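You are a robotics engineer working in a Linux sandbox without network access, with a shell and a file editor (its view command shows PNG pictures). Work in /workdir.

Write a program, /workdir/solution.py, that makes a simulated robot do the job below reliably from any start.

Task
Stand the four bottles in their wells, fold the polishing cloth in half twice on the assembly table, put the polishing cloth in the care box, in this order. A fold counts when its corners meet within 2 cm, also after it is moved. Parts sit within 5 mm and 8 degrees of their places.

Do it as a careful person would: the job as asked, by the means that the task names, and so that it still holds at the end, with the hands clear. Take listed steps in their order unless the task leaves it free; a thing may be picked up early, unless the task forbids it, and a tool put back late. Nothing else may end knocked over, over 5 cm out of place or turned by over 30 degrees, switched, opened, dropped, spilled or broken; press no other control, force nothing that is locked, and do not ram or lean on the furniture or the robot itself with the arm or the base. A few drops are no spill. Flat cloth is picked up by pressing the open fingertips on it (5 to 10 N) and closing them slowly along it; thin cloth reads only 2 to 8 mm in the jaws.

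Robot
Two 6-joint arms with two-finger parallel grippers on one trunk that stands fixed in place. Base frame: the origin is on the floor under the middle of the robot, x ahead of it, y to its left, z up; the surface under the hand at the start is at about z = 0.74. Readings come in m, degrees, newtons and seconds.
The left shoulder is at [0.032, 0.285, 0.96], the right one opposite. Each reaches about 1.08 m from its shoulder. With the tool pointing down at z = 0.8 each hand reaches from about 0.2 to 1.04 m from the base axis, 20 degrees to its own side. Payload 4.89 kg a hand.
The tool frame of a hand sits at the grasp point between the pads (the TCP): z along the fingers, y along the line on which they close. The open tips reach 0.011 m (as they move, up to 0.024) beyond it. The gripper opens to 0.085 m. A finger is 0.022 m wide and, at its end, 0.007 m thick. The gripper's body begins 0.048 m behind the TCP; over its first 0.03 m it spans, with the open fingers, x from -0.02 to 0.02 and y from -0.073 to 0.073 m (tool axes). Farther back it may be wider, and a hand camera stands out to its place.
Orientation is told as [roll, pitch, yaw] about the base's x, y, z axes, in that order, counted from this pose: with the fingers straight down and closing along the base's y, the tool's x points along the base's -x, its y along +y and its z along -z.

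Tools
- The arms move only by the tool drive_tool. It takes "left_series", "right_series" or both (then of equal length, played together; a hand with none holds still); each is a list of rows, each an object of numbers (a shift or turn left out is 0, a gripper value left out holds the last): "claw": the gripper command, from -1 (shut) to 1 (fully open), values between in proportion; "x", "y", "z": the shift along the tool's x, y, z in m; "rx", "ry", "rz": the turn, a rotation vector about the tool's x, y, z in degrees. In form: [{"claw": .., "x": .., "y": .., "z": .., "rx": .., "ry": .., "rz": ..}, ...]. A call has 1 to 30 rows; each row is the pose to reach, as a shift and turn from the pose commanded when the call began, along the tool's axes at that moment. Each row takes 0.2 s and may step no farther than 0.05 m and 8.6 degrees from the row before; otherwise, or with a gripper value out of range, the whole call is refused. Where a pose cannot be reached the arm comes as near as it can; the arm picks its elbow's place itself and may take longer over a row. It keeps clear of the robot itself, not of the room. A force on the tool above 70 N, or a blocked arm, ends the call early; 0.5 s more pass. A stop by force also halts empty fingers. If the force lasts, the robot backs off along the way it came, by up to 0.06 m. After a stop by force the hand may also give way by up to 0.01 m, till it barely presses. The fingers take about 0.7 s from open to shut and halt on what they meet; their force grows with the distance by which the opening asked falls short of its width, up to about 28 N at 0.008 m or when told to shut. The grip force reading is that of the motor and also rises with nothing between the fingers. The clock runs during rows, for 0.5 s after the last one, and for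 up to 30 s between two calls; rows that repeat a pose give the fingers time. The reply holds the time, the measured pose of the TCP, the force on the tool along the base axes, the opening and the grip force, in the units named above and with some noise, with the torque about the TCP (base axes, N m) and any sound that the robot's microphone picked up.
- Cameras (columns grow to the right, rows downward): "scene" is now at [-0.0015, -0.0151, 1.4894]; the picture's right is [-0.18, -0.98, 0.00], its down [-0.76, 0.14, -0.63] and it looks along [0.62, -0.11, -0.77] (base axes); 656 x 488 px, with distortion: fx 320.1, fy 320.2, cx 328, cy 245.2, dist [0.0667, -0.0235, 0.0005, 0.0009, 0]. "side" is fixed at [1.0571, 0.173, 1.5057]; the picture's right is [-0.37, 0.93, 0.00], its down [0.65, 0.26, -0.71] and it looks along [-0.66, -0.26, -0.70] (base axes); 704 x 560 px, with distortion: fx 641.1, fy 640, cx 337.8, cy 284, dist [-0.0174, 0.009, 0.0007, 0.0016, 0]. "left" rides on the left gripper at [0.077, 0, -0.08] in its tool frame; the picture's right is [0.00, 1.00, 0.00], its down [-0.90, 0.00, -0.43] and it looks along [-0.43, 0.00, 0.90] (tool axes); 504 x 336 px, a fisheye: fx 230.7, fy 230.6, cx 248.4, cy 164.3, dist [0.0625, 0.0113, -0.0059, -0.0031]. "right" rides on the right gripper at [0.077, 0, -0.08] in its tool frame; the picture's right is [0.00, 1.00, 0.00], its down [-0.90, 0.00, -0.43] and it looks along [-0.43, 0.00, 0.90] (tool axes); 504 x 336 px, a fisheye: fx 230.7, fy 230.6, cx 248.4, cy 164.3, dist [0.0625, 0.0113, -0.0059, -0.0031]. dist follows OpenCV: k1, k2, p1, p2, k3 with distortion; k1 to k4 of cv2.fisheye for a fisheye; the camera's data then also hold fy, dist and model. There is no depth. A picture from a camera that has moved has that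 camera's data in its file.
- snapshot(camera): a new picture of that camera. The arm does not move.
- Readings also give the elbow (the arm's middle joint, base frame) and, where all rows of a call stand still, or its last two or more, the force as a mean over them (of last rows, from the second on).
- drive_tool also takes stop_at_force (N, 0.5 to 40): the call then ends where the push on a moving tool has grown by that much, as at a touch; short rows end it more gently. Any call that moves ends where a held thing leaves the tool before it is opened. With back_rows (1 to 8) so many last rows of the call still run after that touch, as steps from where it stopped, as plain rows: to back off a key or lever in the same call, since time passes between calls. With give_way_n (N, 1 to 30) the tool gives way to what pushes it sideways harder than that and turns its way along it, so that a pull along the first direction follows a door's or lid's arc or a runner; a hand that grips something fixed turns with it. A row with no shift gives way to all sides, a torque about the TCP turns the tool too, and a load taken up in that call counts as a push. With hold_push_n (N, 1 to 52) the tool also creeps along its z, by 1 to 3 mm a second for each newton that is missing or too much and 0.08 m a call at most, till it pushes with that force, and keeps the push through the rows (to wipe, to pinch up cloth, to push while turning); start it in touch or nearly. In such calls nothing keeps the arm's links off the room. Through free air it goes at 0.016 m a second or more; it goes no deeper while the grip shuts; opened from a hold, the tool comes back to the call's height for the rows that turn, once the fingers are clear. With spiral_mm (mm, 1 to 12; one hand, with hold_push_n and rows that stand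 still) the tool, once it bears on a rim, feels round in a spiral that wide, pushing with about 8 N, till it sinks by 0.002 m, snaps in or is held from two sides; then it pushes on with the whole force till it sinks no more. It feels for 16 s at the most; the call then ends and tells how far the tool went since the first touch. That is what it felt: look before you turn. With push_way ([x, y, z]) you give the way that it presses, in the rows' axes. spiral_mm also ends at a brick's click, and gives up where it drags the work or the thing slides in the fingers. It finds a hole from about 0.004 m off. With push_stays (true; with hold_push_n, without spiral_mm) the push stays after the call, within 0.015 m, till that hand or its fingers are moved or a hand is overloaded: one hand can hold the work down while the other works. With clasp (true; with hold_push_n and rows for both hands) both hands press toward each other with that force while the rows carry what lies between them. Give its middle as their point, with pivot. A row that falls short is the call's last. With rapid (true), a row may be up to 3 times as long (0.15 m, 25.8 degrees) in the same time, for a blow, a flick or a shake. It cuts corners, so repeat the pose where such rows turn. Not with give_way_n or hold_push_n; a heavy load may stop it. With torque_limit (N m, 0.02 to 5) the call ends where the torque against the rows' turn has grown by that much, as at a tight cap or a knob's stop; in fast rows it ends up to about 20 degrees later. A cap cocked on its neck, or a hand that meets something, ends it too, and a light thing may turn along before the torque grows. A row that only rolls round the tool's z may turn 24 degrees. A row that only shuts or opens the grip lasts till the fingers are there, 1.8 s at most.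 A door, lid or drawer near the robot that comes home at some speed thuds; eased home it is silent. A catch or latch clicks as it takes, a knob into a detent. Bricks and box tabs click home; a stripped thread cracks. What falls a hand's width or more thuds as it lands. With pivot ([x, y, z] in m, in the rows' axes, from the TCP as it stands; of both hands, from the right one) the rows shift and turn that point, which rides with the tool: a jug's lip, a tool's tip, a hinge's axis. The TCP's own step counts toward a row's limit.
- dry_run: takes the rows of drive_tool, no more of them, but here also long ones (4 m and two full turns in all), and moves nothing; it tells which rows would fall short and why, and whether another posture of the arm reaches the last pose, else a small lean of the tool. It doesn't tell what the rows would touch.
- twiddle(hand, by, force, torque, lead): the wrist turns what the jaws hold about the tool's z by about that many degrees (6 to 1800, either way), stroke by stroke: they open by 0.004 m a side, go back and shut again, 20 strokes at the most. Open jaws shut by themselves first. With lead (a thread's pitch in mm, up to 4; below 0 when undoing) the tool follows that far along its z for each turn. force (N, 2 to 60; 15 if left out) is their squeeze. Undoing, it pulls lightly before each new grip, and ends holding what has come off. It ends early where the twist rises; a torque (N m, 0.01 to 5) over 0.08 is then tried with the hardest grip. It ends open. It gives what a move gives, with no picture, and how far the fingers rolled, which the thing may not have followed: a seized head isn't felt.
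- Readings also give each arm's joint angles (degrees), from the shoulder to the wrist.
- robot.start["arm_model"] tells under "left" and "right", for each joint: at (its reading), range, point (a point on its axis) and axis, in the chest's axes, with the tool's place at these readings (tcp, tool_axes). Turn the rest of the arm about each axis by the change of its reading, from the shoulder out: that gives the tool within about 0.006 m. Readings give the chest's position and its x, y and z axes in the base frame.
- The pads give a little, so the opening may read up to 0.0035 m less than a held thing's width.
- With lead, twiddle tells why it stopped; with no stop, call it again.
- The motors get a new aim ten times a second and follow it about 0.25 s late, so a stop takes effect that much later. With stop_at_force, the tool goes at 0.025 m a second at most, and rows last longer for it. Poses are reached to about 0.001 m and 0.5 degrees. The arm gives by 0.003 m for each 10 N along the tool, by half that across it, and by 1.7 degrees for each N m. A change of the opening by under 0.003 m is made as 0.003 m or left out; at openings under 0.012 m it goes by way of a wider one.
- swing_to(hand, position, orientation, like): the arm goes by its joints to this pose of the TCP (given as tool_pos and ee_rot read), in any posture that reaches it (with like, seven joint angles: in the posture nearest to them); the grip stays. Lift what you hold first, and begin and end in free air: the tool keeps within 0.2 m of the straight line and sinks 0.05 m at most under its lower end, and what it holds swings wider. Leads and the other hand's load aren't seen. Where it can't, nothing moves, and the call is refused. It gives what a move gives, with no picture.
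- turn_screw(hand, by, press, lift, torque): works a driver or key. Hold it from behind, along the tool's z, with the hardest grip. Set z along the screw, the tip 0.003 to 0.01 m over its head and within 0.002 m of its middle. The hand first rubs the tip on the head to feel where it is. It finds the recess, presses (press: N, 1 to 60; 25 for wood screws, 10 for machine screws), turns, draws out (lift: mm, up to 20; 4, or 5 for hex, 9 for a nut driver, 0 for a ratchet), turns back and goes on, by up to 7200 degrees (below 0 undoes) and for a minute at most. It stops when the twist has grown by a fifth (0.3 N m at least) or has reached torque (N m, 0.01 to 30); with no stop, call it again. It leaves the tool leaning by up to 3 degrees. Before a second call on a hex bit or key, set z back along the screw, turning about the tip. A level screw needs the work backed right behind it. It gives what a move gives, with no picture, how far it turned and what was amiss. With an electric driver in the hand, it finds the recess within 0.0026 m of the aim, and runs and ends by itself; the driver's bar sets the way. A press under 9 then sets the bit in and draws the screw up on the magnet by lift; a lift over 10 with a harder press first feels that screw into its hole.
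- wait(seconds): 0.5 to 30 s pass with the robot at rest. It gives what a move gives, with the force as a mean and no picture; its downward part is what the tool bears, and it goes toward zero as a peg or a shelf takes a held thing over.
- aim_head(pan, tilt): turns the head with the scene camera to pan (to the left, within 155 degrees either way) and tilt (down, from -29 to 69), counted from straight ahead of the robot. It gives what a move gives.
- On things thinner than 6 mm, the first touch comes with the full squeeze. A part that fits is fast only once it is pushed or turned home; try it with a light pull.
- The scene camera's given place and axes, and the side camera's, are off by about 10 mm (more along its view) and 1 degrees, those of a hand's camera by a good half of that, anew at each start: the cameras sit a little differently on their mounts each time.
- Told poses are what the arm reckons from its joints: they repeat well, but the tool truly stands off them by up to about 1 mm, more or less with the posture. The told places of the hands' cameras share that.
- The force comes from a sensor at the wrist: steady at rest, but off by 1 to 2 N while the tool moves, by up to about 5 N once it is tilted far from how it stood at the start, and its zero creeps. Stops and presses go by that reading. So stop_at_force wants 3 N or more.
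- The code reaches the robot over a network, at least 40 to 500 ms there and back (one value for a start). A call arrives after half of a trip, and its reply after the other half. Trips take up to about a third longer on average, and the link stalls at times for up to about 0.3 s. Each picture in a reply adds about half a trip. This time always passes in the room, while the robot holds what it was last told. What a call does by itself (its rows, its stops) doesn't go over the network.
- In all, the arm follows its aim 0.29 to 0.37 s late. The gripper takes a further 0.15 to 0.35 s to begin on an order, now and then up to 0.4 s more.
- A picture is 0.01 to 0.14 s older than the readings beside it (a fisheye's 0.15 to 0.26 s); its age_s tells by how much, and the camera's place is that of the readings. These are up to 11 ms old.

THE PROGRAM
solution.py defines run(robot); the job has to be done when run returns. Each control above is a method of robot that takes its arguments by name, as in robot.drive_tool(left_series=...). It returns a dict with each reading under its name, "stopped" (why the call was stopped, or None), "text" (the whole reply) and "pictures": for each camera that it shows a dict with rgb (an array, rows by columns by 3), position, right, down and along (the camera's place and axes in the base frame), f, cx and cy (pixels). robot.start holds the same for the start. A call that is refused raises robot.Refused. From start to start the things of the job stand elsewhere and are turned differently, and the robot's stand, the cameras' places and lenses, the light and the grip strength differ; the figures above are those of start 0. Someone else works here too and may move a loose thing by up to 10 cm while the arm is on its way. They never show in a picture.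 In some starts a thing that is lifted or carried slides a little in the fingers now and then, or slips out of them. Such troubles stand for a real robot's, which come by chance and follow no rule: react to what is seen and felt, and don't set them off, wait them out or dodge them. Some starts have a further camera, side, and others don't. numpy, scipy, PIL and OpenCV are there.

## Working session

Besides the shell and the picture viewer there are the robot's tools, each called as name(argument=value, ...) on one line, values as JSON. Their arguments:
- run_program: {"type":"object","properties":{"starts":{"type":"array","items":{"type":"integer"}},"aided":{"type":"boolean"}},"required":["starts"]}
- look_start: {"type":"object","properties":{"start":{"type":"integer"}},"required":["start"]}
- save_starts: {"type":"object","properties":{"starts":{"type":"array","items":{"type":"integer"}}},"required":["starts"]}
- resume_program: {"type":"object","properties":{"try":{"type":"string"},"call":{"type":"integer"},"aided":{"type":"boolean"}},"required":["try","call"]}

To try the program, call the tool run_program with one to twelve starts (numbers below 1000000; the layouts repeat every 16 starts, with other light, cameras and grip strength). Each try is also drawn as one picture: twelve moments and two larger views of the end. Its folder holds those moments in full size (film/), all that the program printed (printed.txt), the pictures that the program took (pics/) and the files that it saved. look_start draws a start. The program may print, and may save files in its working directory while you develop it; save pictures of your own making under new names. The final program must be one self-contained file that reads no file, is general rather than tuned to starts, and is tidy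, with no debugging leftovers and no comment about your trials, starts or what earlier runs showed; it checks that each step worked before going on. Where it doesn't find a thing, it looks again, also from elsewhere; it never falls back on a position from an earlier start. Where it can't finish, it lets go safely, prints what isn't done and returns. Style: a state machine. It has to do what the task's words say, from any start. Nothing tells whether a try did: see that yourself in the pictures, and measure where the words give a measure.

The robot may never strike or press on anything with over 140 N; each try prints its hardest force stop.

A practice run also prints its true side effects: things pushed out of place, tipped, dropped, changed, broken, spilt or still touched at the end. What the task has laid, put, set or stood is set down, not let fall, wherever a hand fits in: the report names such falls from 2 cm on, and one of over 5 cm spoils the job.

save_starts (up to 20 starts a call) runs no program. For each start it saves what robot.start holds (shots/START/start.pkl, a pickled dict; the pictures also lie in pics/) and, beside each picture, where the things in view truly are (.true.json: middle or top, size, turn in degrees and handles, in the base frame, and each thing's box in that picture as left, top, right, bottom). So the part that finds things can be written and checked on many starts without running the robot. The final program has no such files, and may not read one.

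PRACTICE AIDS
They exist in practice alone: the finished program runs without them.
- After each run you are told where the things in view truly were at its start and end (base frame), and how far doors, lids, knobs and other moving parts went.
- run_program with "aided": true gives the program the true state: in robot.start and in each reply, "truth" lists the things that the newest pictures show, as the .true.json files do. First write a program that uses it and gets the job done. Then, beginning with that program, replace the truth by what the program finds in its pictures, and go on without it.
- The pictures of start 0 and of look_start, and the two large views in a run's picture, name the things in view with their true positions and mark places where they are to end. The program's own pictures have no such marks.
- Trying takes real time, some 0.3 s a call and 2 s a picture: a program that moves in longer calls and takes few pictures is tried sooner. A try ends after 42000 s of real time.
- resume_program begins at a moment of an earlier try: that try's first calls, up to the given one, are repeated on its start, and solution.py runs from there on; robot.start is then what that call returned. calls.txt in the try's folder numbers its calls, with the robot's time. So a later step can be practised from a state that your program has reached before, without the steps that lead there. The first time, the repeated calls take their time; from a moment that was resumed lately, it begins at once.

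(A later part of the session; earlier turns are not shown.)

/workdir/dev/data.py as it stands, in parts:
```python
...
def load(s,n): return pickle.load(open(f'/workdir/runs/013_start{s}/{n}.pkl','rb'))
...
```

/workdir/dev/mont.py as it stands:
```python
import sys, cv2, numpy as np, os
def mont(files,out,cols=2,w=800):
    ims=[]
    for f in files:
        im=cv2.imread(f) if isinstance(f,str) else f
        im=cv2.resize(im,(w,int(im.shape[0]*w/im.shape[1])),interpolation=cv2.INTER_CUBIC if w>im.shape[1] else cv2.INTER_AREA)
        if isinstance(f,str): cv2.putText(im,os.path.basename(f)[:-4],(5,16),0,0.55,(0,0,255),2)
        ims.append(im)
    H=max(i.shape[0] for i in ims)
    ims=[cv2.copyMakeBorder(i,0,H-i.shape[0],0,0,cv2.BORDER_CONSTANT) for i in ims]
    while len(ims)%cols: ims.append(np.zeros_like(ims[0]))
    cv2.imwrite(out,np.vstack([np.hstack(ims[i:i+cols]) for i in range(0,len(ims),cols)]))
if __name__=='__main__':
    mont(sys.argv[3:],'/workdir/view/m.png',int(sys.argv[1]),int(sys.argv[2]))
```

```bash
cd /workdir && cat dev/e3.py dev/e10.py dev/p.py dev/harness.py dev/hooks.py dev/st0.py dev/nobottles.py dev/vw.py
```

```text
def pinpose(point, toward, side, lean, width):
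    frame = turn(np.cross(UP, toward), lean) @ down_frame(side)
    across = frame[:, 1] * np.sign(frame[:, 1] @ toward)
    return point - tip_reach(width) * frame[:, 2] - width / 2 * across, frame
def _rel(job, tag):
    c = np.array(_truth(job.rig, 'polishing cloth')['own_corners']) * 1000
    pairs = [(3, 0), (2, 1)] if job.folds == 1 else [(1, 0), (2, 0), (3, 0)]
    print('  ==', tag, *['c%d-c%d %s' % (a, b, (c[a] - c[b]).round()) for a, b in pairs], 'max %.0f' % max(np.linalg.norm((c[a] - c[b])[:2]) for a, b in (pairs if job.folds == 1 else [(a, b) for a in range(4) for b in range(a)])))
def pin_release(self, ends, toward, P):
    rig = self.rig
    w0 = {arm: rig.width(arm) for arm in ends}
    for arm in ends: print('    F', rig.force(arm), end='')
    print()
    ways = {arm: [(*pinpose(point, toward, side, P['lean'], w), w) for w in np.linspace(max(0.013, w0[arm] + 0.005), P['open'], P['steps'])] for arm, (point, side) in ends.items()}
    for k in range(3):
        s = rig.play({arm: way + way[-1:] * 2 for arm, way in ways.items()})
        if not s: break
        print('    stop', s[:80]); done = min(rig.width(arm) for arm in ends)
        ways = {arm: [p for p in way if p[2] > done] or way[-1:] for arm, way in ways.items()}
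    cl(self, 'open')
    rig.go({arm: [rig.shifted(arm, 0.09 * UP)] for arm in ends}); self.pinching = []; cl(self, 'up')
def fold(self, hands, toward, aside):
    rig, pinch = self.rig, PINCHES[self.folds]; P = PAR[self.folds]
    vars(pinch).update(P.get('pinch', {}))
    if 'aside' in P: aside = P['aside'] * np.cross(UP, toward)
    assert self.pinch_edge({arm: (upper, side) for arm, (upper, _, side) in hands.items()}, toward)
    cl(self, 'pinch')
    starts = {arm: rig.told[arm][0] for arm in hands}; w = {arm: rig.width(arm) for arm in hands}
    def end(arm, lower): return lower + P['beyond'] * toward - (pinch.inset + P.get('tuck', 0)) * hands[arm][2] + aside
    def arc(arm, lower, marks):
        return [pinpose(at(starts[arm] + share * (end(arm, lower) - starts[arm]), TABLE + z), toward, hands[arm][2], lean, w[arm]) for share, z, lean in marks]
    rig.go({arm: arc(arm, hands[arm][1], P['up']) for arm in hands}, pause=1); cl(self, 'apex')
    lowers = {}
    for arm, (_, lower, side) in hands.items():
        lowers[arm] = Outline([rig.shot(arm)], TABLE + 0.004 + 0.003 * self.folds, lower, 0.13).corner(lower, unit(side - toward), 0.045)[0]
    print('  lowers', [(c[:2] * 1000).round() for c in lowers.values()])
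    for marks in P['down'] + [[(1.0, P['pin'], P['lean'])]]:
        rig.go({arm: arc(arm, lowers[arm], marks) for arm in hands}, step=0.03); cl(self, 'down')
    if P.get('pics'):
        for arm in hands: rig.picture(arm)
    pin_release(self, {arm: (at(end(arm, lowers[arm]), TABLE + P['pin']), hands[arm][2]) for arm in hands}, toward, P)
    self.folds += 1; _rel(self, 'fold')
    for arm in hands: rig.picture(arm)
    self.cloth_at = self.cloth_at - CLOTH / 4 * toward
Job.fold = fold
for _n in ('pinch', 'carry', 'release', 'inspect_cloth', 'first_fold', 'second_fold'): setattr(Job, _n, getattr(Job, _n).__wrapped__)
Rig.play = _play
UPARC = [(0.06, 0.036, 6), (0.25, 0.092, 6), (0.5, 0.116, 6)]
F1 = dict(beyond=0.034, up=UPARC, down=[[(0.78, 0.098, 6), (0.88, 0.07, 6), (0.96, 0.035, 8)]], pin=0.009, lean=10, open=0.05, steps=8)
FOLDS = 0
def run(robot):
    job = setup(robot, FOLDS); job.fold_is_true = lambda f: True
    for k in range(FOLDS, len(PAR)):
        job.inspect_cloth(); cl(job, 'start'); (job.first_fold, job.second_fold)[k]()
UPARC2 = [(0.06, 0.04, 8), (0.25, 0.095, 8), (0.5, 0.118, 8)]
F2 = dict(beyond=0.045, up=UPARC2, down=[[(0.78, 0.102, 8), (0.88, 0.078, 8), (0.96, 0.045, 8)]], pin=0.019, lean=10, open=0.068, steps=9)
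def stow(self):
    rig, box, pinch = self.rig, self.room.box, PINCHES[2]; P = PAR[2]
    vars(pinch).update(P.get('pinch', {}))
    self.glide({LEFT: PARK[LEFT]})
    near_right, _, _, near_left = self.corners
    right = unit(near_right - near_left); ahead = np.cross(UP, right)
    _rel(self, 'before')
    assert self.pinch_edge({RIGHT: (near_right, right)}, -ahead)
    cl(self, 'pinch'); start = rig.told[RIGHT][0]; w = rig.width(RIGHT)
    rig.go({RIGHT: [(at(start + x * ahead, TABLE + z), down_frame(right)) for x, z in ((0.02, 0.09), (0.07, 0.16), (0.07, 0.3))]}); cl(self, 'hang')
    side, toward = -box.axes[:, 1], box.axes[:, 0]
    base = box.floor + (pinch.inset - CLOTH / 4) * box.axes[:, 1]
    path = [pinpose(base + x * toward + z * UP, toward, side, lean, w) for x, z, lean in P['path']]
    rig.go({RIGHT: path[:2]}); cl(self, 'over')
    rig.go({RIGHT: path[2:]}, step=0.025); cl(self, 'down')
    x, z, _ = P['path'][-1]
    rig.picture(RIGHT)
    pin_release(self, {RIGHT: (base + x * toward + z * UP, side)}, toward, P)
    _rel(self, 'stow'); rig.picture(RIGHT)
    self.cloth_at = box.floor * [1, 1, 0]
Job.stow_cloth = stow
F3 = dict(path=[(0.07, 0.26, 0), (0.07, 0.14, 0), (0.055, 0.103, 0), (0.01, 0.065, 4), (-0.025, 0.037, 8), (-0.034, 0.020, 10)], lean=10, open=0.068, steps=9)
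def run(robot):
    job = setup(robot, FOLDS); job.fold_is_true = lambda f: True
    for k in range(FOLDS, len(PAR)):
        job.inspect_cloth(); cl(job, 'start'); (job.first_fold, job.second_fold, job.stow_cloth)[k]()
def stow2(self):
    rig, box, pinch = self.rig, self.room.box, PINCHES[2]; P = PAR[2]
    vars(pinch).update(P.get('pinch', {}))
    self.glide({LEFT: PARK[LEFT]})
    near_right, _, far_left, near_left = self.corners
    ahead = unit(far_left - near_left); left = np.cross(UP, ahead)
    _rel(self, 'before')
    assert self.pinch_edge({RIGHT: (near_left, -ahead)}, left)
    cl(self, 'pinch'); start = rig.told[RIGHT][0]; w = rig.width(RIGHT)
    rig.go({RIGHT: [(at(start - x * left, TABLE + z), down_frame(-ahead)) for x, z in ((0.02, 0.09), (0.07, 0.16), (0.07, 0.27))]}); cl(self, 'hang'); rig.picture(RIGHT)
    side, toward = -box.axes[:, 0], -box.axes[:, 1]
    base = box.floor + (CLOTH / 4 - pinch.inset) * side
    for part in P['path']:
        rig.go({RIGHT: [pinpose(base - x * toward + z * UP, toward, side, lean, w) for x, z, lean in part]}, step=0.03); cl(self, 'path')
    x, z, _ = P['path'][-1][-1]
    rig.picture(RIGHT)
    pin_release(self, {RIGHT: (base - x * toward + z * UP, side)}, toward, P)
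    _rel(self, 'stow'); rig.picture(RIGHT)
    self.cloth_at = box.floor * [1, 1, 0]
Job.stow_cloth = stow2
F4 = dict(pinch=dict(inset=0.075, width=0.054), path=[[(-0.085, 0.24, 0), (-0.085, 0.155, 0)], [(-0.06, 0.118, 0), (-0.02, 0.075, 0)], [(0.02, 0.042, 4), (0.033, 0.024, 8)]], lean=8, open=0.068, steps=9)
F5 = dict(F4, path=[[(-0.135, 0.24, 0), (-0.135, 0.15, 0)], [(-0.08, 0.125, 0), (-0.02, 0.085, 0)], [(0.02, 0.05, 4), (0.033, 0.024, 8)]])
def stow3(self):
    rig, box, pinch = self.rig, self.room.box, PINCHES[2]; P = PAR[2]
    vars(pinch).update(P.get('pinch', {}))
    self.glide({LEFT: PARK[LEFT]})
    i, j = P['edge']; corner = self.corners[i]; side = unit(corner - self.corners[j]); out = np.cross(UP, side)
    out *= np.sign(out @ (corner - self.corners.mean(0)))
    _rel(self, 'before')
    assert self.pinch_edge({RIGHT: (corner, side)}, out)
    cl(self, 'pinch'); start = rig.told[RIGHT][0]; w = rig.width(RIGHT)
    rig.go({RIGHT: [(at(start - x * out, TABLE + z), down_frame(side)) for x, z in ((0.02, 0.09), (0.07, 0.16), (0.07, 0.27))]}); cl(self, 'hang'); rig.picture(RIGHT)
    rot = turn(UP, wrap(box.yaw + P['faces'] - bearing(out))); side, toward = rot @ side, -rot @ out
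    base = box.floor + (CLOTH / 4 - pinch.inset) * side
    for part in P['path']:
        rig.go({RIGHT: [pinpose(base - x * toward + z * UP, toward, side, lean, w) for x, z, lean in part]}, step=0.03); cl(self, 'path')
    x, z, _ = P['path'][-1][-1]
    rig.picture(RIGHT)
    pin_release(self, {RIGHT: (base - x * toward + z * UP, side)}, toward, P)
    c = np.array(_truth(rig, 'polishing cloth')['own_corners']) * 1000 @ rot
    print('  == in old axes', *['c%d-c0 %s' % (a, (c[a] - c[0]).round()) for a in (1, 2, 3)])
    _rel(self, 'stow'); rig.picture(RIGHT)
    self.cloth_at = box.floor * [1, 1, 0]
Job.stow_cloth = stow3
F6 = dict(F4, edge=(1, 2), faces=-90, pinch=dict(inset=0.06, width=0.054, thickness=(0,1)))
F7 = dict(F4, edge=(3, 2), faces=90, pinch=dict(inset=0.042, width=0.054))
def stow4(self):
    rig, box, pinch = self.rig, self.room.box, PINCHES[2]; P = PAR[2]
    if 'edge' in P: return stow3(self)
    vars(pinch).update(P.get('pinch', {}))
    self.glide({LEFT: PARK[LEFT]})
    corner = self.corners[2]; out = unit(corner - self.corners[0]); side = np.cross(UP, out)
    _rel(self, 'before')
    position, frame = edge_pose(corner, out, side, pinch)
    self.glide({RIGHT: (position + 0.045 * UP, frame)}, pinch.width)
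    ring = Outline([rig.shot(RIGHT)], TABLE + 0.012, corner, 0.15).ring
    tip = ring[np.argmax(ring @ out)]; tip = corner + out * ((tip - corner) @ out)
    print('  tip', corner, tip, self.pinch({RIGHT: edge_pose(tip, out, side, pinch)}, 7.0))
    cl(self, 'pinch'); start = rig.told[RIGHT][0]; w = rig.width(RIGHT); rig.picture(RIGHT)
    rig.go({RIGHT: [(at(start - x * out, TABLE + z), down_frame(side)) for x, z in ((0.02, 0.09), (0.08, 0.19), (0.11, 0.31))]}); cl(self, 'hang'); rig.picture(RIGHT)
    rot = turn(UP, wrap(box.yaw + P['faces'] - bearing(out))); side, toward = rot @ side, -rot @ out
    base = box.floor
    for part in P['path']:
        rig.go({RIGHT: [pinpose(base - x * toward + z * UP, toward, side, lean, w) for x, z, lean in part]}, step=0.03); cl(self, 'path')
    x, z, _ = P['path'][-1][-1]
    rig.picture(RIGHT)
    pin_release(self, {RIGHT: (base - x * toward + z * UP, side)}, toward, P)
    c = np.array(_truth(rig, 'polishing cloth')['own_corners']) * 1000 @ rot
    print('  == in old axes', *['c%d-c0 %s' % (a, (c[a] - c[0]).round()) for a in (1, 2, 3)])
    _rel(self, 'stow'); rig.picture(RIGHT)
    self.cloth_at = box.floor * [1, 1, 0]
Job.stow_cloth = stow4
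F8 = dict(faces=135, pinch=dict(width=0.06, lean=14), path=[[(-0.12, 0.27, 0), (-0.12, 0.21, 0)], [(-0.09, 0.165, 0), (-0.02, 0.10, 0)], [(0.035, 0.05, 4), (0.055, 0.028, 8)]], lean=8, open=0.068, steps=9)
F9 = dict(F4, edge=(3, 2), faces=90, pinch=dict(inset=0.06, width=0.062, lean=17, thickness=(0, 1)))
def second_fold(self):
    near_right, _, _, near_left = self.corners
    right = unit(near_right - near_left)
    self.glide({LEFT: PARK[LEFT]})
    return self.fold({RIGHT: (near_right, near_left, np.cross(right, UP))}, right, np.zeros(3))
Job.second_fold = second_fold
def snake(self):
    rig, box, pinch = self.rig, self.room.box, PINCHES[2]; P = PAR[2]
    vars(pinch).update(P.get('pinch', {}))
    self.glide({LEFT: PARK[LEFT]})
    near_right, far_right, _, _ = self.corners
    ahead = unit(far_right - near_right); right = np.cross(ahead, UP)
    _rel(self, 'before')
    assert self.pinch_edge({RIGHT: (near_right, -ahead)}, right)
    cl(self, 'pinch'); start = rig.told[RIGHT][0]; w = rig.width(RIGHT)
    rig.go({RIGHT: [pinpose(at(start + x * right, TABLE + z), -right, -ahead, lean, w) for x, z, lean in P['lift']]}, step=0.03); cl(self, 'lift'); rig.picture(RIGHT)
    side, toward = -box.axes[:, 0], box.axes[:, 1]
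    base = box.floor + (CLOTH / 4 - pinch.inset) * side
    for part in P['path']:
        rig.go({RIGHT: [pinpose(base + y * toward + z * UP, toward, side, lean, w) for y, z, lean in part]}, step=0.03); cl(self, 'path')
        rig.picture(RIGHT)
    y, z, _ = P['path'][-1][-1]
    pin_release(self, {RIGHT: (base + y * toward + z * UP, side)}, toward, P)
    _rel(self, 'stow'); rig.picture(RIGHT)
    self.cloth_at = box.floor * [1, 1, 0]
Job.stow_cloth = snake
def _rel(job, tag):
    c = np.array(_truth(job.rig, 'polishing cloth')['own_corners']) * 1000
    pairs = [(3, 0), (2, 1)] if job.folds == 1 else [(0, 1), (3, 1), (2, 1)]
    print('  ==', tag, *['c%d-c%d %s' % (a, b, (c[a] - c[b]).round()) for a, b in pairs], 'max %.0f' % max(np.linalg.norm((c[a] - c[b])[:2]) for a, b in (pairs if job.folds == 1 else [(a, b) for a in range(4) for b in range(a)])))
S1 = dict(pinch=dict(inset=0.078, width=0.054, thickness=(0, 1)), lift=[(0.015, 0.045, -13), (0.05, 0.085, -15)],
          path=[[(0.16, 0.075, -15), (0.09, 0.075, -15)], [(0.04, 0.07, -15), (0.0, 0.06, -10)], [(-0.03, 0.042, 0), (-0.036, 0.024, 8)]], lean=8, open=0.058, steps=7)
F2 = dict(F2, pinch=dict(inset=0.06))
def run(robot):
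    job = Job(robot); rig = job.rig; job.folds = 2; box = Box(BOX, 0.0)
    rig.rest(); rig.told = {arm: rig.pose(arm) for arm in (LEFT, RIGHT)}
    rig.picture(RIGHT); _rel(job, 'before')
    c = np.array(_truth(rig, 'polishing cloth')['own_corners']); sy = P['sy']
    tip = np.array([c[:, 0].min() - 0.0025, sy * (sy * c[:, 1]).max() + sy * 0.0025, 0])
    inward = np.array([1, -sy, 0.]); corner = box.point(-0.268, sy * 0.112, 0)
    frame = down_frame(-inward)
    def pose(p, z): return at(p + P['back'] * inward, BOX_FLOOR + z + 0.024), frame
    rig.go({RIGHT: [(*pose(tip, 0.09), 0.0), pose(tip, 0.04)]}, pause=1); f0 = rig.force(RIGHT); rig.picture(RIGHT)
    rig.go({RIGHT: [pose(tip, P['z'])]}, step=0.008, pause=1); print(rig.force(RIGHT) - f0)
    for gx, gy in P['path']:
        goal = corner + inward * [gx, gy, 0]
        rig.go({RIGHT: [pose(goal, P['z'])]}, step=0.008, pause=1); print(rig.force(RIGHT) - f0, _cloth(rig)); _rel(job, 'slid')
    rig.go({RIGHT: [pose(goal, 0.1)]}, pause=2); print(_cloth(rig)); _rel(job, 'up'); rig.picture(RIGHT)
    rig.go({RIGHT: [(at(box.floor, 0.93), frame, OPEN)]}, pause=2); rig.picture(RIGHT)
def _claim():
    import glob, os
    for f in sorted(glob.glob('/workdir/dev/queue/*.q')):
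        try: os.rename(f, f + '.done')
        except OSError: continue
        s = open(f + '.done').read(); print('QUEUE', os.path.basename(f), time.strftime('%H:%M:%S')); exec(s, globals()); return
    raise SystemExit('no queue')
_run = run
def run(robot):
    _claim(); _run(robot); print('END', time.strftime('%H:%M:%S'))


# ======== quick harness for resumed cloth states (aided)
def setup(robot, folds=0):
    job = Job(robot); rig, room = job.rig, job.room
    rig.rest(); rig.told = {arm: rig.pose(arm) for arm in (LEFT, RIGHT)}
    job.cloth_at = at(_truth(rig, 'polishing cloth')['centre'], 0)
    job.glide({arm: within_reach(arm, at(job.cloth_at + 0.1 * side, 0.99), down_frame(side)) for arm, side in SIDES.items()}, OPEN)
    for arm in SIDES:
        p = rig.picture(arm); rig.fix[arm] = calibrate_mount(p); rig.tint[arm] = TINT[arm.name]
    room.box = room.board = Box(BOX, 0.0); room.table[:] = True; job.folds = folds
    return job
def cl(job, tag): print('  %-6s' % tag, ' '.join('%s(%.0f %.0f %.0f)w%.1f' % (a.name[0], *((job.rig.pose(a)[0] - [0, 0, .74]) * 1000), job.rig.width(a) * 1000) for a in job.pinching), _cloth(job.rig)[6:])
def tilted(tip, toward, side, lean):
    frame = turn(np.cross(UP, toward), lean) @ down_frame(side)
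    return tip - 0.024 * frame[:, 2], frame


# ======== dev hooks
import pickle, time, traceback
np.set_printoptions(precision=4, suppress=True, linewidth=250)
_N = [0]; _CALLS = [0]
def _truth(rig, name):
    for t in rig.reply.get('truth', []) or []:
        if t['name'].startswith(name): return t
class _Spy:
    def __init__(s, r): s.r = r; s.start = r.start; s.Refused = r.Refused
    def __getattr__(s, n):
        f = getattr(s.r, n)
        def g(**k):
            _CALLS[0] += 1; return f(**k)
        return g
_init = Rig.__init__
Rig.__init__ = lambda self, robot: _init(self, _Spy(robot))
def _picture(self, arm):
    r = self.robot.snapshot(camera=arm.name); p = r['pictures'][arm.name]; _N[0] += 1
    if r.get('truth') is not None: self.reply['truth'] = r['truth']
    pickle.dump((p, r.get('truth'), {k: v for k, v in self.reply.items() if k not in ('pictures', 'arm_model')}, {a.name: f for a, f in self.fix.items()}, {a.name: f for a, f in self.tint.items()}), open('p%03d_%s.pkl' % (_N[0], arm.name), 'wb'))
    return p
Rig.picture = _picture
def _hands(rig, arms): return ' '.join('| %s %s F%s w%.4f' % (a.name[0], rig.pose(a)[0], rig.force(a), rig.width(a)) for a in arms)
_play = Rig.play
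_VERB = [False]
def _dplay(self, steps, **o):
    s = _play(self, steps, **o)
    if s or o or _VERB[0]: print('      play', o, _hands(self, steps), (s or '')[:70])
    return s
Rig.play = _dplay
def _cloth(rig):
    t = _truth(rig, 'polishing cloth')
    if not t: return ''
    c = np.array(t['own_corners'])
    return 'CLOTH %s open %.2f top %.3f' % (' '.join('(%.0f %.0f %.0f)' % tuple((p - [0, 0, 0.74]) * 1000) for p in c), t['lies_open'], t['top_z'])
_T0 = time.time()
def _wrap(cls, name, state):
    f = getattr(cls, name)
    @functools.wraps(f)
    def g(self, *a, **k):
        if state: print('[%5.0f real, t %5.1f, call %d, pic %d] %s %s' % (time.time() - _T0, self.rig.reply['time_s'], _CALLS[0], _N[0], name, self.kind.name if self.kind and 'bottle' in name else ''), flush=True)
        _VERB[0] = name == 'pinch'
        try: r = f(self, *a, **k)
        finally:
            _VERB[0] = False
            if name in ('pinch', 'carry', 'release'): print('    %s call %d pic %d' % (name, _CALLS[0], _N[0]), _hands(self.rig, self.pinching), _cloth(self.rig))
        if name == 'survey':
            print('   box', self.room.box.origin, '%.1f' % self.room.box.yaw, *['| %s %s t%.0f m%.2f' % (n, b.middle, b.tilt, b.match) for n, b in self.room.bottles.items()])
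        if name == 'choose_bottle' and r.__name__ == 'take_bottle': print('   ', self.kind.name, 'slant', self.grasp.slant, 'merit %.3f w %.3f' % (self.grasp.merit, self.grasp.width), self.grasp.pose[0], to_rpy(self.grasp.pose[1]).round())
        if name == 'check_hold':
            t = _truth(self.rig, self.kind.name + ' bottle'); b = from_tool(self.held, self.rig.pose(RIGHT)); fd = self.found
            print('    hold pic %d' % _N[0], 'found-planned', ((fd.foot - self.grasp.held.foot) * 1000).round(1), '%.1f deg m%.2f' % (angle(fd.axis, self.grasp.held.axis), fd.match), 'ADOPTED' if fd is self.held else '', 'w %.4f' % self.rig.width(RIGHT), ('err', ((b.middle - t['centre']) * 1000).round(1), t['tilt'], round(b.tilt, 1)) if t else '')
        if name == 'lower_into_well' and hasattr(self, 'felt'): print('    felt', self.felt); del self.felt
        if name == 'check_well': print('     m%.2f' % self.room.bottles[self.kind.name].match)
        if name in ('inspect_cloth', 'check_result'):
            print('    seen', None if self.corners is None else (' '.join('(%.0f %.0f)' % tuple(p[:2] * 1000) for p in self.corners), (sides_of(self.corners) * 1000).round()), 'area %.4f' % self.outline.area, 'errors', (np.array(getattr(self, 'errors', [])) * 1000).round(), 'stowed', self.stowed, _cloth(self.rig))
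        if name == 'spread_cloth': print('    span', getattr(self, 'span', None))
        if name == 'fold': print('    lower', [(c[:2] * 1000).round() for c, _ in self.lower])
        return r
    setattr(cls, name, g)
_HELP = ['check_hold', 'lower_into_well', 'pinch', 'carry', 'release', 'fold', 'look_at_cloth']
for _n in {n for c in Job.__mro__ if c not in (object, Handling) for n, v in vars(c).items() if callable(v) and not n.startswith('_') and v.__code__.co_argcount == 1} | set(_HELP):
    _wrap(Job, _n, _n not in _HELP)
TINT={'left': [0.06561098992824554, -0.16331490874290466], 'right': [0.09298286586999893, -0.19735872745513916]}
BOX=(0.686,-0.335)
Job.choose_bottle = lambda self: self.find_cloth
Job.bottles_stand = lambda self, shot: True
import sys; sys.path.insert(0,'/workdir/dev')
from data import *
S=lib()
run=sys.argv[1]; ims=[]
for n in map(int,sys.argv[3:]):
    sh,t,l=rshot(S,run,n); k=2
    im=cv2.resize((np.clip(sh.rgb*1.15,0,255)).astype(np.uint8)[...,::-1],None,fx=k,fy=k,interpolation=cv2.INTER_CUBIC)
    c=tr(t or [],'polishing cloth')
    if c:
        for i,p in enumerate(c['own_corners']):
            u=tuple(int(round(v)) for v in (sh.lens.project(np.array(p))+0.5)*k-0.5); cv2.circle(im,u,2,(0,0,255),-1); cv2.putText(im,str(i),(u[0]+4,u[1]-4),0,0.5,(0,0,255))
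    cv2.putText(im,str(n),(10,30),0,1,(0,255,255),2)
    ims.append(im[:560,100:-100])
show(ims,int(sys.argv[2]),1860//int(sys.argv[2]) if int(sys.argv[2])>2 else 808)
```

```bash
cd /workdir && cat dev/data.py dev/t_ob.py && ls runs | tr '\n' ' ' && python3 - <<'E'
import json,glob
for s in range(16):
    d=json.load(open(glob.glob(f'shots/{s}/pics/*scene.true.json')[0]))
    d=d if isinstance(d,list) else d.get('things',d)
    for t in d:
        if t['name'].startswith(('care box','assembly')): print(s,t['name'],t.get('centre',t.get('top')),t.get('turn',t.get('yaw')),end=' | ')
    print()
E
```

```text
import pickle,glob,sys,os,numpy as np,cv2
sys.path.insert(0,'/workdir/dev')
from mont import mont
np.set_printoptions(precision=4,suppress=True,linewidth=220)
def lib():
    ns={}
    src=''.join(open(f).read()+'\n\n' for f in sorted(glob.glob('/workdir/src/*.py')))
    open('/tmp/sol_lib.py','w').write(src)
    sys.path.insert(0,'/tmp'); sys.dont_write_bytecode=True
    import sol_lib; return sol_lib
STARTS=[17,20,21,22,23,26,27,28,29,30,31]
def load(s,n): return pickle.load(open(f'/workdir/runs/013_start{s}/{n}.pkl','rb'))
def tr(t,name,key='centre'):
    for x in t:
        if x['name'].startswith(name) and key in x: return x
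def show(ims,cols=2,w=800): mont(ims,'/workdir/view/m.png',cols,w)
def fixes(S):
    f='/tmp/fixes.pkl'
    if not os.path.exists(f): pickle.dump({(s,h):S.calibrate_mount(load(s,'a_'+h)[0]) for s in STARTS+[19] for h in('left','right')},open(f,'wb'))
    return pickle.load(open(f,'rb'))
def shot(S,F,s,n,cache={}):
    h=n.split('_')[1]; p,t,l=load(s,n)
    if (s,h) not in cache: cache[s,h]=S.wood_tint(load(s,'a_'+h)[0])
    return S.Shot(p,F[s,h],cache[s,h],l[h+'_gripper_width'])
def alltruth(s):
    T={}
    for n in('a_scene','a_left','a_right'):
        for x in load(s,n)[1]: T[x['name']+('_top' if 'top' in x else '')]=x
    return T
def rload(run,n):
    f=glob.glob(f'/workdir/runs/{run}/p{n:03d}_*.pkl')[0]; return (f.split('_')[-1][:-4],)+pickle.load(open(f,'rb'))
def rshot(S,run,n,tool=False):
    h,p,t,l,F,T=rload(run,n); return S.Shot(S.in_tool_frame(p) if tool else p,F[h],T[h],l[h+'_gripper_width']),t,l
def overlay(S,sh,bottles=(),k=3,mask=True):
    im=sh.rgb.astype(np.uint8)[...,::-1].copy()
    if mask: im[sh.known<0.5,0]=np.minimum(im[sh.known<0.5,0].astype(int)+50,255)
    im=cv2.resize(im,None,fx=k,fy=k,interpolation=cv2.INTER_CUBIC)
    for b in bottles:
        P,N=S.contour(b,sh.lens.place)
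        for u in (sh.lens.project(b.foot+P)+0.5)*k-0.5: cv2.circle(im,tuple(int(round(v)) for v in u),2,(0,0,255),-1)
    return im
import sys; sys.path.insert(0,'/workdir/dev')
from data import *
S=lib()
for a in sys.argv[1:]:
    run,n=a.split(':'); n=int(n)
    (s1,t,l),(s2,_,_)=rshot(S,run,n),rshot(S,run,n+1)
    c=tr(t,'polishing cloth')
    o=S.Outline([s1,s2],0.744,S.at(c['centre'],0),0.36)
    rect=cv2.boxPoints(cv2.minAreaRect(o.ring[:,:2].astype(np.float32)))
    ahead=max([S.unit(S.at(x,0)) for x in rect-np.roll(rect,1,0)],key=lambda v:v[0]); left=np.cross(S.UP,ahead)
    r=[o.corner(S.at(rect[np.argmax(rect@out[:2])],0),S.unit(out),0.04) for out in(-ahead-left,ahead-left,ahead+left,left-ahead)]
    print(a,[(None if x is None else (x[:2]*1000).round().tolist(),round(b*1000,1)) for x,b in r],round(o.area,4),(S.sides_of(np.array([x for x,b in r]))*1000).round())
002_start0 003_start0 003_start2 004_start0 005_start0 006_start0 007_start0 008_start0 009_start0 010_start0 011_start0 012_start0 013_start17 013_start19 013_start20 013_start21 013_start22 013_start23 013_start26 013_start27 013_start28 013_start29 013_start30 013_start31 014_start0 014_start1 015_start0 016_start0 017_start0 018_start0 019_start0 020_start0 021_start0 022_start0 023_start0 024_start0 025_start0 026_start0 027_start0 028_start0 029_start0 030_start0 031_start0 032_start0 033_start0 034_start0 035_start0 036_start0 0 assembly table [0.76, -0.14, 0.74] -90.0 | 0 care box [0.534, -0.335, 0.756] -90.0 | 0 care box [0.57, -0.335, 0.774] -90.0 | 
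1 assembly table [0.81, -0.29, 0.74] -90.0 | 1 care box [0.584, -0.485, 0.756] -90.0 | 1 care box [0.62, -0.485, 0.774] -90.0 | 
2 assembly table [0.86, -0.09, 0.74] -90.0 | 2 care box [0.634, -0.285, 0.756] -90.0 | 2 care box [0.67, -0.285, 0.774] -90.0 | 
3 assembly table [0.86, -0.19, 0.74] -90.0 | 3 care box [0.634, -0.385, 0.756] -90.0 | 3 care box [0.67, -0.385, 0.774] -90.0 | 
4 assembly table [0.76, -0.09, 0.74] -90.0 | 4 care box [0.534, -0.285, 0.756] -90.0 | 4 care box [0.57, -0.285, 0.774] -90.0 | 
5 assembly table [0.66, -0.29, 0.74] -90.0 | 5 care box [0.434, -0.485, 0.756] -90.0 | 5 care box [0.47, -0.485, 0.774] -90.0 | 
6 assembly table [0.76, -0.24, 0.74] -90.0 | 6 care box [0.534, -0.435, 0.756] -90.0 | 6 care box [0.57, -0.435, 0.774] -90.0 | 
7 assembly table [0.71, -0.24, 0.74] -90.0 | 7 care box [0.484, -0.435, 0.756] -90.0 | 7 care box [0.52, -0.435, 0.774] -90.0 | 
8 assembly table [0.76, -0.24, 0.74] -90.0 | 8 care box [0.534, -0.435, 0.756] -90.0 | 8 care box [0.57, -0.435, 0.774] -90.0 | 
9 assembly table [0.71, -0.19, 0.74] -90.0 | 9 care box [0.484, -0.385, 0.756] -90.0 | 9 care box [0.52, -0.385, 0.774] -90.0 | 
10 assembly table [0.76, -0.24, 0.74] -90.0 | 10 care box [0.534, -0.435, 0.756] -90.0 | 10 care box [0.57, -0.435, 0.774] -90.0 | 
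11 assembly table [0.71, -0.09, 0.74] -90.0 | 11 care box [0.484, -0.285, 0.756] -90.0 | 11 care box [0.52, -0.285, 0.774] -90.0 | 
12 assembly table [0.71, -0.24, 0.74] -90.0 | 12 care box [0.484, -0.435, 0.756] -90.0 | 12 care box [0.52, -0.435, 0.774] -90.0 | 
13 assembly table [0.66, -0.29, 0.74] -90.0 | 13 care box [0.434, -0.485, 0.756] -90.0 | 13 care box [0.47, -0.485, 0.774] -90.0 | 
14 assembly table [0.71, -0.09, 0.74] -90.0 | 14 care box [0.484, -0.285, 0.756] -90.0 | 14 care box [0.52, -0.285, 0.774] -90.0 | 
15 assembly table [0.76, -0.19, 0.74] -90.0 | 15 care box [0.534, -0.385, 0.756] -90.0 | 15 care box [0.57, -0.385, 0.774] -90.0 | 
```

```bash
cd /workdir && for r in 024 025 026 027 028 029 030 031 032 033 034 035 036; do echo "-- $r"; grep -h "==\|QUEUE" runs/${r}_*/printed.txt | cut -c1-170; done; cat runs/034_*/printed.txt | cut -c1-220
```

```text
-- 024
QUEUE e5a.q 11:32:24
-- 025
QUEUE e5b.q 11:34:40
-- 026
QUEUE e5a.q 11:37:33
  == before c1-c0 [-2.  6. 26.] c2-c0 [-1. -7. 11.] c3-c0 [3. 0. 6.] max 13
  == stow c1-c0 [-39.   4.  13.] c2-c0 [-33.  -7.   4.] c3-c0 [-29.   1.   0.] max 39
-- 027
QUEUE e5b.q 11:44:43
  == before c1-c0 [-2.  6. 26.] c2-c0 [-1. -7. 11.] c3-c0 [3. 0. 6.] max 13
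  == stow c1-c0 [  8. -15.  17.] c2-c0 [ 12. -23.  -3.] c3-c0 [16. -7. -2.] max 26
-- 028
QUEUE e6a.q 11:53:21
  == before c1-c0 [-2.  6. 26.] c2-c0 [-1. -7. 11.] c3-c0 [3. 0. 6.] max 13
  == stow c1-c0 [-13.  -2.  25.] c2-c0 [ -3. -16.   9.] c3-c0 [ 8. -7.  4.] max 22
-- 029
QUEUE e6b.q 12:01:16
  == before c1-c0 [-2.  6. 26.] c2-c0 [-1. -7. 11.] c3-c0 [3. 0. 6.] max 13
  == stow c1-c0 [-8.  0. 22.] c2-c0 [  2. -16.   9.] c3-c0 [ 14. -11.   4.] max 25
-- 030
QUEUE e7a.q 12:09:26
  == before c1-c0 [-2.  6. 26.] c2-c0 [-1. -7. 11.] c3-c0 [3. 0. 6.] max 13
-- 031
QUEUE e7b.q 12:14:20
  == before c1-c0 [-2.  6. 26.] c2-c0 [-1. -7. 11.] c3-c0 [3. 0. 6.] max 13
  == in old axes c1-c0 [ -3. -24.  24.] c2-c0 [ -0. -35.   0.] c3-c0 [  7. -20.   0.]
  == stow c1-c0 [ -2. -24.  24.] c2-c0 [  2. -35.   0.] c3-c0 [  8. -20.   0.] max 35
-- 032
QUEUE e8a.q 12:23:21
  == before c1-c0 [-2.  6. 26.] c2-c0 [-1. -7. 11.] c3-c0 [3. 0. 6.] max 13
  == in old axes c1-c0 [10.  0. 23.] c2-c0 [ 20. -25.   6.] c3-c0 [ 13. -17.   3.]
  == stow c1-c0 [-1. 10. 23.] c2-c0 [24. 21.  6.] c3-c0 [16. 14.  3.] max 32
-- 033
QUEUE e8b.q 12:35:35
  == before c1-c0 [-2.  6. 26.] c2-c0 [-1. -7. 11.] c3-c0 [3. 0. 6.] max 13
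  == in old axes c1-c0 [ -7. -47.  11.] c2-c0 [ -2. -58.   0.] c3-c0 [  4. -20.   0.]
  == stow c1-c0 [ -4. -47.  11.] c2-c0 [  1. -58.   0.] c3-c0 [  5. -20.   0.] max 58
-- 034
QUEUE e9a.q 12:52:01
  == fold c3-c0 [ 1. 15. 12.] c2-c1 [10. 13.  4.] max 16
  == fold c0-c1 [10. 20. 23.] c3-c1 [12. 25. 10.] c2-c1 [ 9. 13.  5.] max 28
  == before c0-c1 [10. 20. 23.] c3-c1 [12. 25. 10.] c2-c1 [ 9. 13.  5.] max 28
  == stow c0-c1 [ 2.  8. 21.] c3-c1 [11. 19. 12.] c2-c1 [8. 7. 6.] max 22
-- 035
QUEUE e10a.q 13:19:43
  == before c0-c1 [ 2.  8. 21.] c3-c1 [11. 19. 12.] c2-c1 [8. 7. 6.] max 22
  == pressed c0-c1 [ 5.  8. 24.] c3-c1 [12. 18. 16.] c2-c1 [8. 7. 7.] max 22
  == slid c0-c1 [ 4.  8. 23.] c3-c1 [12. 19. 16.] c2-c1 [8. 7. 7.] max 22
  == slid c0-c1 [ 1. 14. 26.] c3-c1 [10. 18. 18.] c2-c1 [ 1. 14.  7.] max 21
  == up c0-c1 [ 1. 14. 26.] c3-c1 [10. 18. 17.] c2-c1 [ 2. 14.  5.] max 21
  == end c0-c1 [ 1. 14. 26.] c3-c1 [10. 18. 17.] c2-c1 [ 2. 14.  5.] max 21
-- 036
QUEUE e10b.q 13:25:14
  == before c0-c1 [ 2.  8. 21.] c3-c1 [11. 19. 12.] c2-c1 [8. 7. 6.] max 22
  == slid c0-c1 [ 4.  8. 23.] c3-c1 [12. 18. 16.] c2-c1 [8. 7. 7.] max 22
  == slid c0-c1 [ 1.  8. 23.] c3-c1 [ 1. 18. 17.] c2-c1 [1. 7. 7.] max 18
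  == slid c0-c1 [-1. 10. 23.] c3-c1 [ 5. 19. 17.] c2-c1 [3. 8. 7.] max 20
  == slid c0-c1 [ 0.  8. 27.] c3-c1 [ 9. 10. 20.] c2-c1 [5. 7. 6.] max 13
  == slid c0-c1 [ 1.  1. 36.] c3-c1 [11.  4. 28.] c2-c1 [4. 4. 7.] max 12
  == up c0-c1 [ 2.  2. 40.] c3-c1 [12.  4. 32.] c2-c1 [4. 4. 7.] max 13
QUEUE e9a.q 12:52:01
  start   (448 -60 3) (443 263 3) (756 272 3) (756 -44 3) open 0.99 top 0.748
  pinch  l(750 230 26)w3.2 r(750 2 26)w4.4 (457 -55 3) (456 266 3) (752 273 21) (763 -30 15) open 0.95 top 0.765
  apex   l(616 226 139)w2.9 r(617 2 140)w4.4 (457 -55 3) (456 266 3) (626 269 131) (633 -29 127) open 0.60 top 0.875
  lowers [array([457., 267.]), array([458., -55.])]
  down   l(503 231 59)w2.9 r(503 2 60)w4.4 (457 -55 3) (456 266 3) (505 275 52) (518 -30 46) open 0.52 top 0.796
  down   l(494 231 34)w2.9 r(494 2 33)w4.4 (457 -55 3) (458 262 3) (475 269 26) (508 -31 20) open 0.52 top 0.770
    F [ 0.2 -0.8  3.2]    F [0.3 1.2 1.5]
  open   l(471 231 34)w50.3 r(471 2 34)w50.0 (455 -54 3) (460 264 3) (469 276 7) (456 -39 17) open 0.52 top 0.759
  up      (455 -54 3) (460 264 3) (470 277 7) (456 -39 15) open 0.51 top 0.759
  == fold c3-c0 [ 1. 15. 12.] c2-c1 [10. 13.  4.] max 16
  start   (455 -54 3) (460 264 3) (470 277 7) (456 -39 15) open 0.51 top 0.759
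  pinch  r(516 -30 27)w7.6 (474 -61 19) (457 249 3) (466 261 8) (463 -44 34) open 0.50 top 0.777
  apex   r(522 100 143)w6.8 (478 69 130) (457 248 3) (466 261 7) (463 107 154) open 0.32 top 0.894
  lowers [array([467., 264.])]
  down   r(524 206 70)w6.8 (479 176 55) (457 248 3) (466 261 7) (465 216 81) open 0.27 top 0.821
  down   r(525 215 44)w6.8 (481 185 28) (457 248 3) (467 261 9) (472 238 58) open 0.26 top 0.801
    F [-0.3  0.9  2.2]
  open   r(526 246 42)w68.8 (467 268 26) (456 248 3) (466 261 8) (469 273 13) open 0.27 top 0.786
  up      (467 268 26) (457 248 3) (466 261 8) (469 273 13) open 0.27 top 0.787
  == fold c0-c1 [10. 20. 23.] c3-c1 [12. 25. 10.] c2-c1 [ 9. 13.  5.] max 28
  start   (467 268 26) (457 248 3) (466 261 8) (469 273 13) open 0.27 top 0.787
  == before c0-c1 [10. 20. 23.] c3-c1 [12. 25. 10.] c2-c1 [ 9. 13.  5.] max 28
  pinch  r(540 121 31)w11.6 (466 248 30) (455 232 3) (464 245 8) (466 257 13) open 0.24 top 0.787
  lift   r(536 58 107)w10.1 (461 151 24) (450 130 3) (459 144 7) (461 158 11) open 0.19 top 0.859
  path   r(533 -257 113)w10.1 (454 -150 31) (447 -166 15) (455 -154 18) (458 -143 21) open 0.20 top 0.865
  path   r(533 -345 100)w10.1 (448 -238 40) (446 -249 19) (454 -241 24) (457 -228 31) open 0.21 top 0.851
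  path   r(533 -374 65)w9.7 (450 -260 41) (448 -269 19) (456 -261 25) (459 -250 31) open 0.23 top 0.815
    F [-0.2  0.7 -0.4]
  open   r(533 -397 64)w58.3 (450 -262 40) (448 -270 19) (456 -263 25) (459 -251 31) open 0.26 top 0.800
  up      (450 -262 40) (448 -270 19) (456 -263 25) (459 -251 31) open 0.26 top 0.800
  == stow c0-c1 [ 2.  8. 21.] c3-c1 [11. 19. 12.] c2-c1 [8. 7. 6.] max 22
END 13:05:18
```

```bash
cd /workdir && for r in 019 020 021 022 023; do echo "-- $r"; grep -h "QUEUE\|pinch \|apex\|open  \|up  \|==\|start \|lowers" runs/${r}_*/printed.txt | cut -c1-150; done; tail -n 3 dev/queue/*.done | cut -c1-250
```

```text
-- 019
QUEUE e3a.q 11:03:09
  start   (448 -60 3) (443 263 3) (756 272 3) (756 -44 3) open 0.99 top 0.748
  pinch  l(750 229 26)w3.2 r(750 2 26)w4.4 (457 -56 3) (455 265 3) (752 275 18) (757 -34 12) open 0.95 top 0.765
  apex   l(615 218 140)w2.9 r(618 -6 140)w4.4 (453 -55 3) (455 265 3) (626 263 130) (613 -42 127) open 0.59 top 0.877
  lowers [array([456., 267.]), array([455., -55.])]
  open   l(469 213 34)w49.6 r(468 -16 35)w50.0 (449 -56 3) (448 261 3) (448 254 9) (478 -48 29) open 0.51 top 0.773
  up      (449 -56 3) (448 261 3) (448 254 9) (453 -55 14) open 0.51 top 0.761
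  == fold c3-c0 [ 4.  1. 11.] c2-c1 [ 0. -7.  6.] max 7
-- 020
QUEUE e3b.q 11:07:07
  start   (448 -60 3) (443 263 3) (756 272 3) (756 -44 3) open 0.99 top 0.748
  pinch  l(750 253 26)w4.4 r(750 -21 27)w4.0 (456 -52 3) (458 269 3) (748 264 11) (748 -42 5) open 0.96 top 0.754
  apex   l(615 241 139)w4.0 r(618 -30 140)w4.0 (456 -52 3) (458 269 3) (613 252 124) (616 -50 119) open 0.59 top 0.867
  lowers [array([459., 271.]), array([457., -52.])]
  open   l(472 240 34)w50.3 r(470 -36 35)w50.0 (458 -55 3) (458 265 3) (471 253 33) (472 -48 15) open 0.51 top 0.773
  up      (458 -55 3) (458 265 3) (454 258 7) (470 -49 15) open 0.51 top 0.760
  == fold c3-c0 [12.  6. 12.] c2-c1 [-4. -7.  4.] max 13
-- 021
QUEUE e3c.q 11:11:25
  start   (448 -60 3) (443 263 3) (756 272 3) (756 -44 3) open 0.99 top 0.748
  pinch  l(754 253 29)w4.4 r(754 -21 29)w4.4 (462 -68 3) (444 252 3) (751 272 6) (752 -40 1) open 0.98 top 0.756
  apex   l(613 241 140)w2.9 r(616 -29 140)w3.6 (454 -68 3) (449 252 3) (610 260 118) (614 -48 112) open 0.58 top 0.865
  lowers [array([450., 255.]), array([456., -69.])]
  open   l(459 224 34)w43.1 r(465 -52 35)w43.1 (443 -67 3) (449 253 3) (472 239 36) (480 -66 13) open 0.44 top 0.776
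  up      (444 -67 3) (449 252 3) (453 238 40) (489 -72 12) open 0.45 top 0.780
  == fold c3-c0 [45. -5.  9.] c2-c1 [  4. -14.  37.] max 45
-- 022
QUEUE e4a.q 11:19:08
  start   (449 -56 3) (448 261 3) (448 254 9) (453 -55 15) open 0.51 top 0.761
  pinch  l(524 246 27)w12.3 (448 -43 3) (466 277 3) (466 256 44) (453 -42 14) open 0.49 top 0.784
  apex   l(525 117 143)w11.6 (448 -43 3) (480 156 114) (463 121 152) (453 -42 14) open 0.30 top 0.892
  lowers [array([451., -45.])]
  open   l(525 -29 41)w68.4 (447 -43 3) (449 -40 27) (454 -53 13) (451 -42 9) open 0.28 top 0.773
  up      (447 -43 3) (449 -40 27) (454 -53 13) (451 -42 9) open 0.27 top 0.773
  == fold c1-c0 [ 2.  3. 24.] c2-c0 [  7. -10.  10.] c3-c0 [4. 1. 6.] max 14
-- 023
QUEUE e4b.q 11:24:03
  start   (449 -56 3) (448 261 3) (448 254 9) (453 -55 15) open 0.51 top 0.761
  pinch  l(505 245 27)w12.3 (445 -41 3) (465 270 3) (456 252 37) (450 -40 14) open 0.49 top 0.777
  apex   l(506 116 143)w11.6 (445 -41 3) (472 145 117) (458 126 153) (450 -40 14) open 0.30 top 0.893
  lowers [array([447., -43.])]
  open   l(502 -28 42)w68.4 (445 -41 3) (443 -35 29) (444 -48 14) (448 -41 9) open 0.27 top 0.781
  up      (445 -41 3) (443 -35 29) (444 -48 14) (448 -41 9) open 0.27 top 0.781
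  == fold c1-c0 [-2.  6. 26.] c2-c0 [-1. -7. 11.] c3-c0 [3. 0. 6.] max 13
==> dev/queue/e10a.q.done <==
P=dict(sy=1, into=0.012, back=0.052, z=0.016)

==> dev/queue/e10b.q.done <==
P=dict(sy=1, back=0.052, z=0.016, path=[(0.02,0.025),(-0.018,0.025),(0.012,0.025),(0.012,-0.012),(0.012,-0.024)])

==> dev/queue/e2a.q.done <==
PAR = [dict(beyond=0.031, up=UPARC, down=[[(0.78, 0.100, -25)], [(0.86, 0.077, -35), (0.93, 0.05, -42)], [(1.0, 0.02, -45)]],
            release=[(0.016, 0.0, 0.002), (None, 0.035, 0.025), (None, 0.0, 0.08)])]

==> dev/queue/e2b.q.done <==
PAR = [dict(beyond=0.022, up=UPARC, down=[[(0.78, 0.100, -25)], [(0.86, 0.077, -35), (0.93, 0.05, -45)], [(1.0, 0.017, -50)]],
            release=[(0.02, 0.0, 0.004), (None, 0.03, 0.012), (None, 0.0, 0.08)])]

==> dev/queue/e3a.q.done <==
PAR=[F1]

==> dev/queue/e3b.q.done <==
PAR=[dict(F1, pinch=dict(inset=0.024))]

==> dev/queue/e3c.q.done <==
PAR=[dict(F1, pinch=dict(inset=0.024, width=0.028), beyond=0.026, open=0.043)]

==> dev/queue/e4a.q.done <==
FOLDS=1; PAR=[F1, F2]

==> dev/queue/e4b.q.done <==
FOLDS=1; PAR=[F1, dict(F2, pinch=dict(inset=0.055))]

==> dev/queue/e5a.q.done <==
FOLDS=2; PAR=[F1, F2, F3]

==> dev/queue/e5b.q.done <==
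FOLDS=2; PAR=[F1, F2, dict(F3, pinch=dict(inset=0.045))]

==> dev/queue/e6a.q.done <==
FOLDS=2; PAR=[F1, F2, F4]

==> dev/queue/e6b.q.done <==
FOLDS=2; PAR=[F1, F2, F5]

==> dev/queue/e7a.q.done <==
FOLDS=2; PAR=[F1, F2, F6]

==> dev/queue/e7b.q.done <==
FOLDS=2; PAR=[F1, F2, F7]

==> dev/queue/e8a.q.done <==
FOLDS=2; PAR=[F1, F2, F8]

==> dev/queue/e8b.q.done <==
FOLDS=2; PAR=[F1, F2, F9]

==> dev/queue/e9a.q.done <==
FOLDS=0; PAR=[dict(F1, aside=0.010), F2, S1]
```

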